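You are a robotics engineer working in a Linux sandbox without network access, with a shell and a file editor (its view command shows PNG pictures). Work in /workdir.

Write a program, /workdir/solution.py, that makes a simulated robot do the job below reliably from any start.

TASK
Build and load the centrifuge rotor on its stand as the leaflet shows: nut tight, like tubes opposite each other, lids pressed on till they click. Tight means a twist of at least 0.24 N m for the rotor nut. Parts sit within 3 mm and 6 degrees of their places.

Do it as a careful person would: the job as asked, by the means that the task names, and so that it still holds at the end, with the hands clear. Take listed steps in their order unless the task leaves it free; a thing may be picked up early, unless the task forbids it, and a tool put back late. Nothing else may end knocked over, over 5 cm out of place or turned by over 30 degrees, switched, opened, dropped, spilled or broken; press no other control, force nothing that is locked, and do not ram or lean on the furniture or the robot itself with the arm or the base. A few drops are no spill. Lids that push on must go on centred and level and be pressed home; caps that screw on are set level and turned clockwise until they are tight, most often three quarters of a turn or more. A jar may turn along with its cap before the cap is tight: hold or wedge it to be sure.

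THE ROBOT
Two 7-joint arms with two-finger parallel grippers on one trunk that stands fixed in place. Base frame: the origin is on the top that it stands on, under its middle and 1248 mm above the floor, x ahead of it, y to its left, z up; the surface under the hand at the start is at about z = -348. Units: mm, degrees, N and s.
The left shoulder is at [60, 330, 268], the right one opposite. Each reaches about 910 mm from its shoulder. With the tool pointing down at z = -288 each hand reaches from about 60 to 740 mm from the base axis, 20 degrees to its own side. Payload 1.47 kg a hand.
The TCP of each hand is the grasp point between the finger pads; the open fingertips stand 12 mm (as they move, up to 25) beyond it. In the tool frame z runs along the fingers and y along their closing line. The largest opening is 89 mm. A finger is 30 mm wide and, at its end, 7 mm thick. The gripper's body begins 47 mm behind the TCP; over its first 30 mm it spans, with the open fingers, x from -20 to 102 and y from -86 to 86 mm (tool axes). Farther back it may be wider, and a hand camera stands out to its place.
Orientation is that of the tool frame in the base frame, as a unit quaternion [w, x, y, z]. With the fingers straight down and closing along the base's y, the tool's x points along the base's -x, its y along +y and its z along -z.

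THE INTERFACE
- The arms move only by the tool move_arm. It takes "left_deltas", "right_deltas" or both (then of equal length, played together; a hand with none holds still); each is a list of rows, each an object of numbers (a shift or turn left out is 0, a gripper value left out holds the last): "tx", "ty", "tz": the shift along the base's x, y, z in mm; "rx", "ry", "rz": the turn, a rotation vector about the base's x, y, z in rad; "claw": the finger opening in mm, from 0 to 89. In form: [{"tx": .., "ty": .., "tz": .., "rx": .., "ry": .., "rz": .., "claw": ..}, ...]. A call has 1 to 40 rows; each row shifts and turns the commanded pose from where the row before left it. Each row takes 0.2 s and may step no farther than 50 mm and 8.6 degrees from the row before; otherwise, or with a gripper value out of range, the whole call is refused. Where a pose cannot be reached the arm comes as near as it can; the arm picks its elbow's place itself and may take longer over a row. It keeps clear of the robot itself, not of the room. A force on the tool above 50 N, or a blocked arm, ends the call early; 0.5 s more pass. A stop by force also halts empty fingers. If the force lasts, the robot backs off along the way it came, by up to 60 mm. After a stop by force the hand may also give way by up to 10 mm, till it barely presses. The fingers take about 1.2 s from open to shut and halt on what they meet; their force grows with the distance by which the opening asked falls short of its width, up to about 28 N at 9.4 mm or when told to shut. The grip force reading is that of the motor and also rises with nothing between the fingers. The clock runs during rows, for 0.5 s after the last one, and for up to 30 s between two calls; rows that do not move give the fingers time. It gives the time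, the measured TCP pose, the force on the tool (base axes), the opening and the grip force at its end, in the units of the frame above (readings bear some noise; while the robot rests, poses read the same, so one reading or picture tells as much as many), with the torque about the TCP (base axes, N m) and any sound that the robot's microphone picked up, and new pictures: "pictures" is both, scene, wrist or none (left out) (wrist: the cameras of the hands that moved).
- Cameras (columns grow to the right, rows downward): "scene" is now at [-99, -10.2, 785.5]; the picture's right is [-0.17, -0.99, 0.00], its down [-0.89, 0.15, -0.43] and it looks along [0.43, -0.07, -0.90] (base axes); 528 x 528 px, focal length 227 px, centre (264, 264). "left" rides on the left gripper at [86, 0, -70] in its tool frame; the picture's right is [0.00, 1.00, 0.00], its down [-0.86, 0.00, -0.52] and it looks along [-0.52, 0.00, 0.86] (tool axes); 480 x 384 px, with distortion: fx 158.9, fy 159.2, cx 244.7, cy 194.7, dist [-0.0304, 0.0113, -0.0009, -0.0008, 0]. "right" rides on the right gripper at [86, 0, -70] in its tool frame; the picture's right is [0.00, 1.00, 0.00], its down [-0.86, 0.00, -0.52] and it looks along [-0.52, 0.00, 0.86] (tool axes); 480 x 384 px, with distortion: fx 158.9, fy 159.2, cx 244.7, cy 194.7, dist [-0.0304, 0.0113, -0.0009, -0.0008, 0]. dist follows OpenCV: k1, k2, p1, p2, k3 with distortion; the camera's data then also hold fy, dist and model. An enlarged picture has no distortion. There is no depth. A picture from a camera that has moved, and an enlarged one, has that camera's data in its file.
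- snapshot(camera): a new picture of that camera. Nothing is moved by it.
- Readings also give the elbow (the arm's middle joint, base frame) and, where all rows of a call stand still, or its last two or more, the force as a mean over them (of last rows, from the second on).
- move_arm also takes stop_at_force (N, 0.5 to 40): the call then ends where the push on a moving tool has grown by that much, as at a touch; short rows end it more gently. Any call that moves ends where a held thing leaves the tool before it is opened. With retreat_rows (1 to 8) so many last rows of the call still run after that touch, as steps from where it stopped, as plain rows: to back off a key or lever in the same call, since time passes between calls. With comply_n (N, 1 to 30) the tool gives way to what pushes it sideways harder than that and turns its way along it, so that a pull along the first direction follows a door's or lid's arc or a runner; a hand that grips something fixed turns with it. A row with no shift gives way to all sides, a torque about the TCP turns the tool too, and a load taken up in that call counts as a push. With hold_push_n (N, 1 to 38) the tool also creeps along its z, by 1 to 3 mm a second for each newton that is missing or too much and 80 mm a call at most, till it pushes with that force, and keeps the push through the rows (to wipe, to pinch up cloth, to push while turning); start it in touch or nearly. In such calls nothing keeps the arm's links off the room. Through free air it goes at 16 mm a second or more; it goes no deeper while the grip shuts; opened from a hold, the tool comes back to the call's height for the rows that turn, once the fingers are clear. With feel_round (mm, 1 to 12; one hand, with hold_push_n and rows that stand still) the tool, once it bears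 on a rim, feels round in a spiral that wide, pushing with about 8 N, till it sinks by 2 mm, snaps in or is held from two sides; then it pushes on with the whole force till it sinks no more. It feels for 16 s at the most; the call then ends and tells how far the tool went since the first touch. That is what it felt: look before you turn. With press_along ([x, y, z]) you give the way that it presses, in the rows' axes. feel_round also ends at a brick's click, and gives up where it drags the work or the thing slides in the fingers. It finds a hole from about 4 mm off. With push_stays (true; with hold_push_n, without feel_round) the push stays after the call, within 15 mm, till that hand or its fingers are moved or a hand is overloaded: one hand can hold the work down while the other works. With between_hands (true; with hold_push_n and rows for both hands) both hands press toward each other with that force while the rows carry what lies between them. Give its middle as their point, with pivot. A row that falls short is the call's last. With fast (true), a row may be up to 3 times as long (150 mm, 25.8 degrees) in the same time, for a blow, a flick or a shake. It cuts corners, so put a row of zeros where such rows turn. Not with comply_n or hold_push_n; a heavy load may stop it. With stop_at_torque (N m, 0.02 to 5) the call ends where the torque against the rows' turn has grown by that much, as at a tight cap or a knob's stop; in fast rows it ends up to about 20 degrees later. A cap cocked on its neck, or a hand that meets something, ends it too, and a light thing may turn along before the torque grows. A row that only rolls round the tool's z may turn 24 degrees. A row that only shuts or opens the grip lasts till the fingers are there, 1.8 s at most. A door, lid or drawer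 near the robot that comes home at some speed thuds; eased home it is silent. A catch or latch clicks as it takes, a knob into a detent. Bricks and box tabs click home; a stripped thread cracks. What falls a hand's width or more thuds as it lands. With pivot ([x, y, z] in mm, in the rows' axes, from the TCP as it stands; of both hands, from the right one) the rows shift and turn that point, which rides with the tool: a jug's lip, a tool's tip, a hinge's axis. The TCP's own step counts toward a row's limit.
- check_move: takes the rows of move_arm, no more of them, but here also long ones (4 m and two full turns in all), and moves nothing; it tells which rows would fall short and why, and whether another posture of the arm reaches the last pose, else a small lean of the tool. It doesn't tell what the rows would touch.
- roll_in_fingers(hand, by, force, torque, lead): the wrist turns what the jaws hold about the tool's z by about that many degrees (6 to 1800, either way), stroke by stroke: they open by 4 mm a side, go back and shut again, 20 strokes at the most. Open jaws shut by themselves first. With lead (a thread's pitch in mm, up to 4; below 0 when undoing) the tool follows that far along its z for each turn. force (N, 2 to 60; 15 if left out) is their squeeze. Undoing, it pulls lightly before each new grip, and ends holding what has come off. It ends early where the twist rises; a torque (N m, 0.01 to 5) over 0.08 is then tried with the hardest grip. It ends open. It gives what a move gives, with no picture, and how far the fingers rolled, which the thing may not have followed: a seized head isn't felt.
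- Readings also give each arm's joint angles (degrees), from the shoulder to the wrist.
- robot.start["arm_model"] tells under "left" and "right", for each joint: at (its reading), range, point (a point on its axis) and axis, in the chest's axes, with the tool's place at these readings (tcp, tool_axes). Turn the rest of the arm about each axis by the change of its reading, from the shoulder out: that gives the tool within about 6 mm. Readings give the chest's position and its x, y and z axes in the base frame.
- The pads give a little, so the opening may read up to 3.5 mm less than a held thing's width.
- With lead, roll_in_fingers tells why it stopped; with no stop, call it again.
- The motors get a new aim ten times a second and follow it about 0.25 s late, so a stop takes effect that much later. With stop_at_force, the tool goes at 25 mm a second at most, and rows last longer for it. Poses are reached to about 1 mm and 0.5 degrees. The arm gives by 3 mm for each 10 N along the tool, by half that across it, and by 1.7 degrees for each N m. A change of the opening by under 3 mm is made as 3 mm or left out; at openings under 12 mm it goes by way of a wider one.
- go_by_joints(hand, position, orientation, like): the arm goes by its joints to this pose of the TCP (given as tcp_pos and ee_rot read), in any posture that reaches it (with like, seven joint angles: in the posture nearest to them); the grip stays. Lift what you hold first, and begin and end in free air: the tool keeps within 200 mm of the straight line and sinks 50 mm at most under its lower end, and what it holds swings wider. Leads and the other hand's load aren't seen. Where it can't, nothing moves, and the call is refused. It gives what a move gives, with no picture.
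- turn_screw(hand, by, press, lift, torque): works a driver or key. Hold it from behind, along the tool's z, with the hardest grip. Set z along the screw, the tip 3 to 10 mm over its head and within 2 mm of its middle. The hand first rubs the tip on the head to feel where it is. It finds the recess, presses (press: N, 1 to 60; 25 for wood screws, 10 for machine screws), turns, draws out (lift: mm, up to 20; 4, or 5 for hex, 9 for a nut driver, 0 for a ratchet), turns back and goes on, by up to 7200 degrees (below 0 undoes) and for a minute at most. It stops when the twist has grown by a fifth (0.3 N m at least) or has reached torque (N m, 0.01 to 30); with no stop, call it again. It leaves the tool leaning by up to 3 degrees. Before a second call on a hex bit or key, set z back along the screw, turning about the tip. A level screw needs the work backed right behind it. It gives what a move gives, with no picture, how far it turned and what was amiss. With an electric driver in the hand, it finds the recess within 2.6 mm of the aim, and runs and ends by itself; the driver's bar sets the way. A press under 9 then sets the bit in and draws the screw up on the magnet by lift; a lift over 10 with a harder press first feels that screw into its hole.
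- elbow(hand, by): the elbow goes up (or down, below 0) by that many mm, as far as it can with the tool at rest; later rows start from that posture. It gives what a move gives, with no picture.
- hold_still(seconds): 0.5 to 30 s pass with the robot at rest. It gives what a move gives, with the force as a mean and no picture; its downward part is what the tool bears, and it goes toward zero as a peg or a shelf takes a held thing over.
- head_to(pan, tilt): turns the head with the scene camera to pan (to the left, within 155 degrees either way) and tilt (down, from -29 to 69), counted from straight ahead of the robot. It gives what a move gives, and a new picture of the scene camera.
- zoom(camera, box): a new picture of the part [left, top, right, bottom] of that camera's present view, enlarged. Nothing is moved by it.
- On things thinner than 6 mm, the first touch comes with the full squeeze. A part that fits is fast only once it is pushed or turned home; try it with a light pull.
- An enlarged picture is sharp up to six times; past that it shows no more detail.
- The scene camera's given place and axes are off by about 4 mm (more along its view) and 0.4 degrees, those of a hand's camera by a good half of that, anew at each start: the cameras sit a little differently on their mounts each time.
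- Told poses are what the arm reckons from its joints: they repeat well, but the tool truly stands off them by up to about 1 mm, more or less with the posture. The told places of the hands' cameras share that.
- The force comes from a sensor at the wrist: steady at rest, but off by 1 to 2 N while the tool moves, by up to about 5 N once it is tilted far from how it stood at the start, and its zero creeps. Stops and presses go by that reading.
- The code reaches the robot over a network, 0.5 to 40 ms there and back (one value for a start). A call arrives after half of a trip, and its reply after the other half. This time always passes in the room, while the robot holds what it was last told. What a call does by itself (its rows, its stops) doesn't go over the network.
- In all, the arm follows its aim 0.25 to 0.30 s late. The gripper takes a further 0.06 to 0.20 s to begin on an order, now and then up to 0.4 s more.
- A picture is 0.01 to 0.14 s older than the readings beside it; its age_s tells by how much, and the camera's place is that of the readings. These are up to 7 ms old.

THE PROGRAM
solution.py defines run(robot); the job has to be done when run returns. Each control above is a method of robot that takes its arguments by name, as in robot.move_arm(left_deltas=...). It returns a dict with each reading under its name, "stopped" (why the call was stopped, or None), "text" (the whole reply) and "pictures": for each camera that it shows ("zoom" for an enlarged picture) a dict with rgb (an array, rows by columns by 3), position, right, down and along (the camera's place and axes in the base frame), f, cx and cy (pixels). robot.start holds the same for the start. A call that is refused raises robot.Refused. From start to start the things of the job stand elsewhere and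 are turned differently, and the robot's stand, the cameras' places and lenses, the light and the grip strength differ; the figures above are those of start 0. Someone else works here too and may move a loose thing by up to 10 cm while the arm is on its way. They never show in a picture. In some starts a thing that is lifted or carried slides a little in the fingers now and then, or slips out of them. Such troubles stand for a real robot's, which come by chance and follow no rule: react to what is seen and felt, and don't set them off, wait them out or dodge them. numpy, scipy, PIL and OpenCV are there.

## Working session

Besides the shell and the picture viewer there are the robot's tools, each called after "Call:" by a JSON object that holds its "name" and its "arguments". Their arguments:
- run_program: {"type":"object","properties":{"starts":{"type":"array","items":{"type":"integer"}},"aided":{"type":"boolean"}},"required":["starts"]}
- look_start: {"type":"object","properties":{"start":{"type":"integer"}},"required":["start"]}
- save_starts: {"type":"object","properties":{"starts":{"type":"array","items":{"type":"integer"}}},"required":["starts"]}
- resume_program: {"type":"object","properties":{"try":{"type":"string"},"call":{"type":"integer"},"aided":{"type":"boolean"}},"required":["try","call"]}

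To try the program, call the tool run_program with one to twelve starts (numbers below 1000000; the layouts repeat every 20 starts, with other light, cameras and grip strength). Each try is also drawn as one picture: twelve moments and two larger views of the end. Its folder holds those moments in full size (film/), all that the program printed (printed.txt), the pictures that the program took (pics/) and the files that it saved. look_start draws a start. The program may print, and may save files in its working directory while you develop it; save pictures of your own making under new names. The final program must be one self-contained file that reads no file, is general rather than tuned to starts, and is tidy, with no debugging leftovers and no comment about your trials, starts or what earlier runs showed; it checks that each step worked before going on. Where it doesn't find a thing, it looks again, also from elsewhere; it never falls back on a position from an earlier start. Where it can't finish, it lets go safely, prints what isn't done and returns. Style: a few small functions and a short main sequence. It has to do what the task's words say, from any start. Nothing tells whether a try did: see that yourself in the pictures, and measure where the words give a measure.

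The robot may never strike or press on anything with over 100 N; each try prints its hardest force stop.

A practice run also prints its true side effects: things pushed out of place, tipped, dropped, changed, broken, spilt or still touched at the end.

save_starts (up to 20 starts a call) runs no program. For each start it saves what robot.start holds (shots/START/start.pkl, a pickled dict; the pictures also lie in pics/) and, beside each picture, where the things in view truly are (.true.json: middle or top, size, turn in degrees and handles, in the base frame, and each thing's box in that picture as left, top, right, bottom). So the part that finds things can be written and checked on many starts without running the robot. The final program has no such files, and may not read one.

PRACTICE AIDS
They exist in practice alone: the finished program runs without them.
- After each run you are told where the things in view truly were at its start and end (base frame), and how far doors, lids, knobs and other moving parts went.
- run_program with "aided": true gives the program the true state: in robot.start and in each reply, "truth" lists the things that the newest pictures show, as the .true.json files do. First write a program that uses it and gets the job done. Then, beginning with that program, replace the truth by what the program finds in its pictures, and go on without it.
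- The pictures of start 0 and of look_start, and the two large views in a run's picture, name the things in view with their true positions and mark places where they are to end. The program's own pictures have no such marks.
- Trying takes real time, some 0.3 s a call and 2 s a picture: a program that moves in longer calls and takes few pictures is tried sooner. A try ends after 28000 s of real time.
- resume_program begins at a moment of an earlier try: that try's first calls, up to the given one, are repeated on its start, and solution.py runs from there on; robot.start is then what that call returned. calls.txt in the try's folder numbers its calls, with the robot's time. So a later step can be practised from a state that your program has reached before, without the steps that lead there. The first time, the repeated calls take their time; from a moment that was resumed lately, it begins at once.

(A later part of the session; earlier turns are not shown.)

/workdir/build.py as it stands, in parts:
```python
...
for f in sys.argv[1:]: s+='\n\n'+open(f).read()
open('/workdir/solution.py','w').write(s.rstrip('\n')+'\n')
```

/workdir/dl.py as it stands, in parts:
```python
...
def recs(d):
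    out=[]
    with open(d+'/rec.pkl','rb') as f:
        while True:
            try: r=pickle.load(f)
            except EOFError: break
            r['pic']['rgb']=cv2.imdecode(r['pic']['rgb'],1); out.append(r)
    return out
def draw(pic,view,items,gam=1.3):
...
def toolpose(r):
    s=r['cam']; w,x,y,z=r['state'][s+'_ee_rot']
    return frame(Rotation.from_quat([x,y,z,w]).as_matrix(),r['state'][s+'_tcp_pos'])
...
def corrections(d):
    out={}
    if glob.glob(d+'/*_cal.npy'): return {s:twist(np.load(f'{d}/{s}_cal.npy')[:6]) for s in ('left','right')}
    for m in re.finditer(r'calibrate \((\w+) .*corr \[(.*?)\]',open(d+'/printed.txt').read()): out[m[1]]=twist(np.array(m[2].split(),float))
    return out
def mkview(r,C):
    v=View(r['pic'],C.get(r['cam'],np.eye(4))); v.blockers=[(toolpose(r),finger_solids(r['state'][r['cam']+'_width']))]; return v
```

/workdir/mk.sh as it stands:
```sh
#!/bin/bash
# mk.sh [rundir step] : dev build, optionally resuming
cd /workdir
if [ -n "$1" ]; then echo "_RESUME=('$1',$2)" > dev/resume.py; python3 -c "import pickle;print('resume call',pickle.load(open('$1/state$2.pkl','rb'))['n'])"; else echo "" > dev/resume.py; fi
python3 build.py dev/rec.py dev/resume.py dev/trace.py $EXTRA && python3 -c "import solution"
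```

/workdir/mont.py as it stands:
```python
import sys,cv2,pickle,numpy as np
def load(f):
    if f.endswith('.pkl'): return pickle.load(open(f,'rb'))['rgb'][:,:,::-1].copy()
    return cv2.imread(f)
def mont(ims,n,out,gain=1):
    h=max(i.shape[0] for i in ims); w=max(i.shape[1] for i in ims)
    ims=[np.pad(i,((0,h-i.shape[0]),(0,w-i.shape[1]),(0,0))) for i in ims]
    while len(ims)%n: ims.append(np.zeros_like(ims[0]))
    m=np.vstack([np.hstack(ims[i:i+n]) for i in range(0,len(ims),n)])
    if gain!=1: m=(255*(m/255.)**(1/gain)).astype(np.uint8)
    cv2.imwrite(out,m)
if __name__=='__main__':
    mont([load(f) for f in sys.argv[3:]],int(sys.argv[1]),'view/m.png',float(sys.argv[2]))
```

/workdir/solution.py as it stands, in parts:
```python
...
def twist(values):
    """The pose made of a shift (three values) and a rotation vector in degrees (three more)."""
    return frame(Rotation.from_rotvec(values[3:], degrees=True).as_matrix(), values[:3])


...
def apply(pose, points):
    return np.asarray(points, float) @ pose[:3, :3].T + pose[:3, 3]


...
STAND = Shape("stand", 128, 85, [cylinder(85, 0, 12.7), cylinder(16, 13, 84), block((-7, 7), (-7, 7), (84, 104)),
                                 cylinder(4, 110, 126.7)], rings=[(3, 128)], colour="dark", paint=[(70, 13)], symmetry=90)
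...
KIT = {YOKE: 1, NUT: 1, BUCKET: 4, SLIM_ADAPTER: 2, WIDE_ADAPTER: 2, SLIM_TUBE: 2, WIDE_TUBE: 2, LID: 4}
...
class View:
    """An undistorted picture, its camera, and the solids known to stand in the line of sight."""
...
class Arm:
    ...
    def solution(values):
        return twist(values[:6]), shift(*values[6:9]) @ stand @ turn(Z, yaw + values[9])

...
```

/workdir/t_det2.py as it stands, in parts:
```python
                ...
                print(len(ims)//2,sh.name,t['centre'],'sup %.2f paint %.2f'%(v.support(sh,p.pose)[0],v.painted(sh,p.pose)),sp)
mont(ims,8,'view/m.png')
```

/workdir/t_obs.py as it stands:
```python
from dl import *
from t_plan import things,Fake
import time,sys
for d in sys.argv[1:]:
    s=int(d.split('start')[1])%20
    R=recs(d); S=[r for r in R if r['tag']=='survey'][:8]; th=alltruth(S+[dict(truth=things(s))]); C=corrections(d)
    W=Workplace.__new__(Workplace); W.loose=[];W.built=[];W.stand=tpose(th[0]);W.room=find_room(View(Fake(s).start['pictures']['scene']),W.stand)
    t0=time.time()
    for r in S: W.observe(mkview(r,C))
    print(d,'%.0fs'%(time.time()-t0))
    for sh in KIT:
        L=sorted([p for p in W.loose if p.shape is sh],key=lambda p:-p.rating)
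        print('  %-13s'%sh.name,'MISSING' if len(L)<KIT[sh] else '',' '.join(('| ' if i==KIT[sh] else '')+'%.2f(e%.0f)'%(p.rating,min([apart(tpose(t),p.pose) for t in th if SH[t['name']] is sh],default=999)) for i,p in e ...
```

Call:
{"name": "run_program", "arguments": {"starts": [0,14], "aided": true}}

```text
start 0: the program crashed; ended at 526 s after 282 calls; force stops 0; side effects: sr bucket3 is still touched; picture: runs/013_start0/film.png
truly, at the start (base frame, mm): rotor stand middle [415.0, -56.0, -284.0], turned 84.0 degrees; rotor yoke middle [387.0, -281.0, -334.0], turned 97.0 degrees; rotor bucket middle [459.0, -458.0, -304.0], turned -177.0 degrees; wide bore adapter middle [453.0, 238.0, -300.0], turned -165.0 degrees; wide culture tube middle [256.0, 280.0, -290.0], turned -38.0 degrees; rotor bucket middle [340.0, -445.0, -304.0], turned 60.0 degrees; slim bore adapter middle [351.0, 75.0, -300.0], turned 170.0 degrees; slim culture tube middle [376.0, 355.0, -283.0], turned 90.0 degrees; rotor bucket middle [588.0, -275.0, -304.0], turned 78.0 degrees; wide bore adapter middle [376.0, 146.0, -300.0], turned -7.0 degrees; wide culture tube middle [567.0, 405.0, -290.0], turned 161.0 degrees; rotor bucket middle [241.0, -471.0, -304.0], turned -164.0 degrees; slim bore adapter middle [364.0, 282.0, -300.0], turned -20.0 degrees; slim culture tube middle [264.0, 355.0, -283.0], turned 90.0 degrees; rotor nut middle [621.0, -382.0, -338.0], turned -141.0 degrees; bucket lid middle [566.0, 48.0, -321.0], turned -149.0 degrees
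truly, at the end (base frame, mm): rotor stand middle [415.0, -56.0, -284.0], turned 85.0 degrees; rotor yoke middle [414.0, -56.0, -250.0], turned 175.0 degrees; rotor bucket middle [343.0, -49.0, -274.0], turned -5.0 degrees; wide bore adapter middle [453.0, 238.0, -300.0], turned -165.0 degrees; wide culture tube middle [256.0, 280.0, -290.0], turned -38.0 degrees; rotor bucket middle [407.0, -127.0, -274.0], turned 85.0 degrees; slim bore adapter middle [351.0, 75.0, -300.0], turned 170.0 degrees; slim culture tube middle [376.0, 355.0, -283.0], turned 90.0 degrees; rotor bucket middle [420.0, 16.0, -274.0], turned 85.0 degrees; wide bore adapter middle [376.0, 146.0, -300.0], turned -7.0 degrees; wide culture tube middle [567.0, 405.0, -290.0], turned 161.0 degrees; rotor bucket middle [485.0, -63.0, -266.0], turned -20.0 degrees; slim bore adapter middle [364.0, 282.0, -300.0], turned -20.0 degrees; slim culture tube middle [264.0, 355.0, -283.0], turned 90.0 degrees; rotor nut middle [415.0, -56.0, -226.0], turned -69.0 degrees; bucket lid middle [566.0, 48.0, -321.0], turned -149.0 degrees
0.    174.8 ]
== step 5 bucket at call 227
#243 fetch ( [bucket]) -> right <bucket [   1.05    1.     96.71   68.92 -166.16    0.02] r0.00> w47.7 q[-72.  66.  34. 152.  46. -45.  25.]
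#250 look_at_held (right) -> None <bucket [  1.44   0.5   95.78 -61.62 168.94  -0.02] r0.00>
#251 look_at_built ( right [yoke] (4 4 0.70)) -> <yoke [ 411.99  -56.22 -265.94   -0.      0.     84.58] r0.61> nominal [ 412.65  -56.07 -265.56   -0.      0.     84.57]
#255 lower (right [bucket] [ 483.17  -62.98 -319.94    0.     -0.    174.58]) -> 7.67 F[ 2.4  0.4 -0.8] T[ 5. -1. -6.]
#259 look_at_held (right) -> None <bucket [   1.03   -0.61   95.01   57.85 -170.12   -0.23] r0.00>
#260 look_at_built ( right [yoke] (4 4 0.70)) -> <yoke [ 411.64  -56.3  -265.84   -0.      0.     84.58] r0.57> nominal [ 412.65  -56.07 -265.56   -0.      0.     84.57]
#264 lower (right [bucket] [ 482.82  -63.06 -319.84    0.     -0.    174.58]) -> 59.62 F[ 0.5  0.7 -1.9] T[11.  9. -2.]
#268 look_at_held (right) -> None <bucket [  -1.1    -1.49   95.81   55.95 -171.06   -0.18] r0.00>
#269 look_at_built ( right [yoke] (4 4 0.70)) -> <yoke [ 411.81  -56.16 -265.93   -0.      0.     84.62] r0.58> nominal [ 412.65  -56.07 -265.56   -0.      0.     84.57]
#273 lower (right [bucket] [ 483.    -62.86 -319.93    0.     -0.    174.62]) -> 9.42 F[ 0.3 -0.1 -2.1] T[2. 6. 0.]
#277 look_at_held (right) -> None <bucket [ -1.46  -1.36  95.81 -55.6  171.06   0.19] r0.00>
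#278 look_at_built ( right [yoke] (4 4 0.70)) -> <yoke [ 411.92  -56.19 -266.04   -0.      0.     84.6 ] r0.59> nominal [ 412.65  -56.07 -265.56   -0.      0.     84.57]
#282 lower (right [bucket] [ 483.11  -62.92 -320.04    0.     -0.    174.6 ]) -> 8.53 F[ 0.3 -0.4 -2.3] T[5. 3. 1.]
calls 282 time 525.8 real 701 cpu 37
Traceback (most recent call last):
  File "solution.py", line 1159, in run
    try: _run(_R[0])
         ~~~~^^^^^^^
  File "solution.py", line 1075, in run
    complete(place, step)
    ~~~~~~~~^^^^^^^^^^^^^
  File "solution.py", line 1145, in complete
    return _complete(place,step)
  File "solution.py", line 1060, in complete
    return mount(place, fetch(place, step), step)
  File "solution.py", line 1045, in mount
    raise Setback(f"the {step.shape.name} doesn't go in")
<run_path>.Setback: the bucket doesn't go in

start 14: the program crashed; ended at 551 s after 284 calls; force stops 0; side effects: none; picture: runs/013_start14/film.png
truly, at the start (base frame, mm): rotor stand middle [387.0, 43.0, -284.0], turned 89.0 degrees; rotor yoke middle [393.0, -160.0, -334.0], turned 90.0 degrees; rotor bucket middle [238.0, -436.0, -304.0], turned -61.0 degrees; wide bore adapter middle [519.0, 31.0, -300.0], turned -56.0 degrees; wide culture tube middle [257.0, 545.0, -290.0], turned 157.0 degrees; rotor bucket middle [526.0, -340.0, -304.0], turned 30.0 degrees; slim bore adapter middle [447.0, 312.0, -300.0], turned -96.0 degrees; slim culture tube middle [376.0, 455.0, -283.0], turned 90.0 degrees; rotor bucket middle [628.0, -213.0, -304.0], turned -58.0 degrees; wide bore adapter middle [261.0, 313.0, -300.0], turned -73.0 degrees; wide culture tube middle [636.0, 257.0, -290.0], turned 164.0 degrees; rotor bucket middle [338.0,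 -333.0, -304.0], turned 17.0 degrees; slim bore adapter middle [189.0, 333.0, -300.0], turned 36.0 degrees; slim culture tube middle [264.0, 455.0, -283.0], turned 90.0 degrees; rotor nut middle [539.0, -105.0, -338.0], turned -119.0 degrees; bucket lid middle [539.0, 122.0, -321.0], turned 137.0 degrees
truly, at the end (base frame, mm): rotor stand middle [387.0, 43.0, -284.0], turned 89.0 degrees; rotor yoke middle [387.0, 44.0, -250.0], turned 89.0 degrees; rotor bucket middle [385.0, -28.0, -274.0], turned 88.0 degrees; wide bore adapter middle [519.0, 31.0, -300.0], turned -56.0 degrees; wide culture tube middle [257.0, 545.0, -290.0], turned 157.0 degrees; rotor bucket middle [315.0, 45.0, -274.0], turned 179.0 degrees; slim bore adapter middle [458.0, 42.0, -266.0], turned -97.0 degrees; slim culture tube middle [376.0, 455.0, -283.0], turned 90.0 degrees; rotor bucket middle [459.0, 42.0, -274.0], turned -2.0 degrees; wide bore adapter middle [261.0, 313.0, -300.0], turned -73.0 degrees; wide culture tube middle [636.0, 257.0, -290.0], turned 164.0 degrees; rotor bucket middle [388.0, 115.0, -274.0], turned 89.0 degrees; slim bore adapter middle [189.0, 333.0, -300.0], turned 36.0 degrees; slim culture tube middle [264.0, 455.0, -283.0], turned 90.0 degrees; rotor nut middle [387.0, 43.0, -226.0], turned -141.0 degrees; bucket lid middle [539.0, 122.0, -321.0], turned 137.0 degrees
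9 -319.74    0.     -0.    -91.34]) -> 0.99 F[-0.8 -0.8  0.9] T[-1. -7.  3.]
#252 look_at_built ( right [bucket] (4 4 6)) -> <bucket [ 384.05  -27.25 -318.72    0.     -0.    -91.38] r0.60> nominal [ 383.9   -27.4  -318.45    0.     -0.    -91.33]
== step 6 slim adapter at call 252
#265 fetch ( [slim adapter]) -> left <slim adapter [   1.03   -0.73  109.46 -178.36   23.4     0.54] r0.00> w39.3 q[  1.  48.  -0. 135.  -9.  -2.  -5.]
#270 look_at_held (left) -> None <slim adapter [   0.1    -0.43  108.55 -178.29   23.39    0.2 ] r0.00>
#271 look_at_built ( left [bucket] (4 4 0.70)) -> <bucket [ 458.59   42.17 -317.41   -0.     -0.     -1.39] r0.61> nominal [ 458.45   42.6  -317.67   -0.     -0.     -0.65]
#275 lower (left [slim adapter] [ 458.59   42.17 -313.41   -0.     -0.     -0.57]) -> 0.66 F[0.4 0.  0.6] T[ 3.  7. -1.]
#279 look_at_built ( left [slim adapter] (4 4 6)) -> <slim adapter [ 458.58   42.42 -312.82   -0.     -0.     -0.58] r0.72> nominal [ 458.23   42.82 -313.08   -0.     -0.     -0.58]
== step 7 slim adapter at call 279
#281 !! fetch ( [slim adapter]) the left arm finds no way to [ 188.  334. -235.]
#282 !! fetch ( [slim adapter]) the left arm finds no way to [ 188.  334. -235.]
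#283 !! fetch ( [slim adapter]) the left arm finds no way to [ 188.  334. -235.]
#284 !! fetch ( [slim adapter]) the left arm finds no way to [ 188.  334. -235.]
calls 284 time 550.7 real 745 cpu 39
Traceback (most recent call last):
  File "solution.py", line 1159, in run
    try: _run(_R[0])
         ~~~~^^^^^^^
  File "solution.py", line 1075, in run
    complete(place, step)
    ~~~~~~~~^^^^^^^^^^^^^
  File "solution.py", line 1145, in complete
    return _complete(place,step)
  File "solution.py", line 1067, in complete
    raise trouble
  File "solution.py", line 1060, in complete
    return mount(place, fetch(place, step), step)
                        ~~~~~^^^^^^^^^^^^^
  File "solution.py", line 1122, in w
    try: out=fn(*a,**k)
             ~~^^^^^^^^
  File "solution.py", line 939, in fetch
    arm.travel(part.pose @ grip)
    ~~~~~~~~~~^^^^^^^^^^^^^^^^^^
  File "solution.py", line 662, in travel
    raise Setback(f"the {self.side} arm finds no way to {pose[:3, 3].round()}")
<run_path>.Setback: the left arm finds no way to [ 188.  334. -235.]
```

```bash
cd /workdir
cut -c1-230 runs/013_start0/printed.txt | sed -n '24,75p'
```

```text
   <yoke [ 385.23 -280.75 -349.7     0.      0.      6.76] r0.74>
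== step 0 yoke at call 97
#111 fetch ( [yoke]) -> right <yoke [  -0.62    0.32   19.91 -179.76   -0.08   -0.16] r0.00> w72.0 q[  9.  66.   0. 132.   2. -19.   0.]
#115 look_at_held (right) -> None <yoke [   1.28   -1.28   19.68 -179.76    0.42   -0.06] r0.00>
#116 look_at_built ( right [stand] (4 4 0.70)) -> <stand [ 412.95  -55.44 -348.86   -0.      0.     84.65] r0.71> nominal [ 412.71  -55.87 -348.91   -0.      0.     84.8 ]
#120 lower (right [yoke] [ 412.95  -55.44 -264.86   -0.      0.     84.65]) -> -0.23 F[ 0.7  0.  -2.3] T[-9. -4.  1.]
#124 look_at_built ( right [yoke] (4 4 6)) -> <yoke [ 412.65  -56.07 -265.56   -0.      0.     84.57] r0.56> nominal [ 412.71  -55.87 -264.91   -0.      0.     84.8 ]
== step 1 nut at call 124
#135 fetch ( [nut]) -> right <nut [ -0.04  -1.37  28.61 178.47  23.39   0.  ] r0.00> w33.6 q[ -8.  75.   2.  85.  -7.  20. -16.]
#139 look_at_held (right) -> None <nut [   1.76   -1.74   29.   -178.44  -23.38    0.02] r0.00>
#140 look_at_built ( right [stand] (4 4 0.70)) -> <stand [ 412.74  -55.5  -348.87   -0.      0.     84.8 ] r0.81> nominal [ 412.71  -55.87 -348.91   -0.      0.     84.8 ]
#144 lower (right [nut] [ 412.74  -55.5  -236.87   -0.      0.     84.88]) -> -0.33 F[0.2 0.2 0.6] T[-4.  5. -3.]
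#145   roll_in_fingers: fingers rolled: 1080.0 | strokes: 7
#146   roll_in_fingers: fingers rolled: 990.0 | strokes: 7
#147   roll_in_fingers: fingers rolled: 85.0 | strokes: 3 | stopped: the twist at the wrist rose to the torque asked for
#147 tighten (right) -> None 
#151 look_at_built ( right [nut] (4 4 6)) -> <nut [ 412.87  -56.44 -236.33   -0.      0.     84.8 ] r0.69> nominal [ 412.71  -55.87 -236.91   -0.      0.     84.8 ]
== step 2 bucket at call 151
#162 fetch ( [bucket]) -> right <bucket [   0.41   -0.56   96.79 -126.62  127.35    0.06] r0.00> w48.1 q[ 12.  60.  -5. 104.  13.  17.   9.]
#167 look_at_held (right) -> None <bucket [   0.77   -0.23   95.94 -126.94  127.07   -0.06] r0.00>
#168 look_at_built ( right [yoke] (4 4 0.70)) -> <yoke [ 412.36  -55.99 -265.75   -0.      0.     84.65] r0.61> nominal [ 412.65  -56.07 -265.56   -0.      0.     84.57]
#172 lower (right [bucket] [ 419.03   15.19 -319.75   -0.      0.     84.65]) -> 0.81 F[ 0.6 -0.5  0.4] T[ 4.  7. -1.]
#176 look_at_built ( right [bucket] (4 4 6)) -> <bucket [ 418.71   16.09 -318.8    -0.      0.     84.99] r0.64> nominal [ 419.19   15.33 -318.91   -0.      0.     84.8 ]
== step 3 bucket at call 176
#188 fetch ( [bucket]) -> right <bucket [  -0.13    1.17   97.27  127.32 -127.09    0.09] r0.00> w48.1 q[-22.  50.  -1. 148.  -3. -18.  10.]
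#193 look_at_held (right) -> None <bucket [   0.04    0.29   96.43  127.4  -127.14    0.16] r0.00>
#194 look_at_built ( right [yoke] (4 4 0.70)) -> <yoke [ 412.43  -55.27 -265.82   -0.      0.     84.56] r0.59> nominal [ 412.65  -56.07 -265.56   -0.      0.     84.57]
#198 lower (right [bucket] [ 405.65 -126.45 -319.82   -0.      0.     84.56]) -> 0.99 F[ 0.8 -0.6 -0.1] T[-2.  8.  2.]
#202 look_at_built ( right [bucket] (4 4 6)) -> <bucket [ 405.29 -126.63 -319.62   -0.     -0.    -95.44] r0.64> nominal [ 406.23 -127.08 -318.91   -0.     -0.    -95.2 ]
== step 4 bucket at call 202
#213 fetch ( [bucket]) -> right <bucket [  -0.55   -0.26   96.99  127.45 -127.11    0.  ] r0.00> w48.1 q[-12.  52.  -1. 127.  27.   2.  47.]
#218 look_at_held (right) -> None <bucket [  -0.54   -1.83   97.25 -127.17  127.3     0.31] r0.00>
#219 look_at_built ( right [yoke] (4 4 0.70)) -> <yoke [ 412.63  -55.51 -266.16   -0.      0.     84.66] r0.56> nominal [ 412.65  -56.07 -265.56   -0.      0.     84.57]
#223 lower (right [bucket] [ 341.44  -48.86 -320.16    0.     -0.    174.66]) -> -0.10 F[ 0.3 -0.3 -0.2] T[-5. 18. -3.]
#227 look_at_built ( right [bucket] (4 4 6)) -> <bucket [ 341.25  -48.47 -319.1     0.     -0.    174.67] r0.62> nominal [ 341.51  -49.4  -318.91    0.     -0.    174.8 ]
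== step 5 bucket at call 227
#243 fetch ( [bucket]) -> right <bucket [   1.05    1.     96.71   68.92 -166.16    0.02] r0.00> w47.7 q[-72.  66.  34. 152.  46. -45.  25.]
#250 look_at_held (right) -> None <bucket [  1.44   0.5   95.78 -61.62 168.94  -0.02] r0.00>
#251 look_at_built ( right [yoke] (4 4 0.70)) -> <yoke [ 411.99  -56.22 -265.94   -0.      0.     84.58] r0.61> nominal [ 412.65  -56.07 -265.56   -0.      0.     84.57]
#255 lower (right [bucket] [ 483.17  -62.98 -319.94    0.     -0.    174.58]) -> 7.67 F[ 2.4  0.4 -0.8] T[ 5. -1. -6.]
#259 look_at_held (right) -> None <bucket [   1.03   -0.61   95.01   57.85 -170.12   -0.23] r0.00>
#260 look_at_built ( right [yoke] (4 4 0.70)) -> <yoke [ 411.64  -56.3  -265.84   -0.      0.     84.58] r0.57> nominal [ 412.65  -56.07 -265.56   -0.      0.     84.57]
#264 lower (right [bucket] [ 482.82  -63.06 -319.84    0.     -0.    174.58]) -> 59.62 F[ 0.5  0.7 -1.9] T[11.  9. -2.]
#268 look_at_held (right) -> None <bucket [  -1.1    -1.49   95.81   55.95 -171.06   -0.18] r0.00>
#269 look_at_built ( right [yoke] (4 4 0.70)) -> <yoke [ 411.81  -56.16 -265.93   -0.      0.     84.62] r0.58> nominal [ 412.65  -56.07 -265.56   -0.      0.     84.57]
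#273 lower (right [bucket] [ 483.    -62.86 -319.93    0.     -0.    174.62]) -> 9.42 F[ 0.3 -0.1 -2.1] T[2. 6. 0.]
#277 look_at_held (right) -> None <bucket [ -1.46  -1.36  95.81 -55.6  171.06   0.19] r0.00>
#278 look_at_built ( right [yoke] (4 4 0.70)) -> <yoke [ 411.92  -56.19 -266.04   -0.      0.     84.6 ] r0.59> nominal [ 412.65  -56.07 -265.56   -0.      0.     84.57]
#282 lower (right [bucket] [ 483.11  -62.92 -320.04    0.     -0.    174.6 ]) -> 8.53 F[ 0.3 -0.4 -2.3] T[5. 3. 1.]
calls 282 time 525.8 real 701 cpu 37
Traceback (most recent call last):
```

```bash
cd /workdir && cat > show.py <<'EOF'
"""show.py rundir cols n1 n2-n3 ...: recorded pictures with the printed fits"""
from dl import *
import sys
d=sys.argv[1]; R=recs(d); C=corrections(d) or corrections(open(d+'/solution.py').read().split("_RESUME=('")[1].split("'")[0]); txt=open(d+'/printed.txt').read().split('\n')
want=set()
for a in sys.argv[3:]:
    lo,hi=(a.split('-')*2)[:2]; want|=set(range(int(lo),int(hi)+1))
names={s.name:s for s in (*KIT,STAND)}; ims=[]
for r in R:
    if r['n'] in want:
        items=[]
        v=mkview(r,C) if r['cam']!='scene' else View(r['pic'])
        for l in txt:
            if l.startswith(f"#{r['n']} "):
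                for m in re.finditer(r'<([a-z ]+) \[(.*?)\]',l):
                    P=twist(np.array(m[2].split(),float)); items.append((names[m[1]],toolpose(r)@P if 'held' in l else P))
        im=draw(r['pic'],v,items); cv2.putText(im,f"{r['n']} {r['tag']}",(4,14),0,.5,(0,255,255),1); ims.append(im)
        if r['truth'] and r['cam']!='scene':
            T=toolpose(r); t=min(r['truth'],key=lambda t:np.linalg.norm(np.array(t['centre'])-apply(T,[0,0,50]))); print(r['n'],r['tag'],'tcp',T[:3,3],'yaw %.1f'%np.degrees(np.arctan2(T[1,0],T[0,0])),t['name'],t['centre'],t['yaw'],t['tilt'])
mont(ims,int(sys.argv[2]),'view/m.png')
EOF
python3 show.py runs/013_start0 3 228-260
```

```text
237 fetch tcp [ 239.2 -471.8  -53.9] yaw -119.3 rotor bucket [241.0, -471.0, -304.0] -164.0 0
239 fetch tcp [ 239.  -472.  -218.8] yaw -119.1 rotor bucket [241.0, -471.0, -304.0] -164.0 0
250 look_at_held tcp [455.6 -85.2 -74.5] yaw 39.8 rotor bucket [456.0, -85.0, -126.0] -5.0 0
251 look_at_built tcp [455.6 -85.2 -74.5] yaw 39.8 rotor bucket [456.0, -84.0, -126.0] -5.0 0
259 look_at_held tcp [453.2 -83.1 -74.9] yaw 34.8 rotor bucket [453.0, -83.0, -126.0] -12.0 1
260 look_at_built tcp [453.2 -83.1 -74.9] yaw 34.8 rotor bucket [453.0, -83.0, -126.0] -12.0 1
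```

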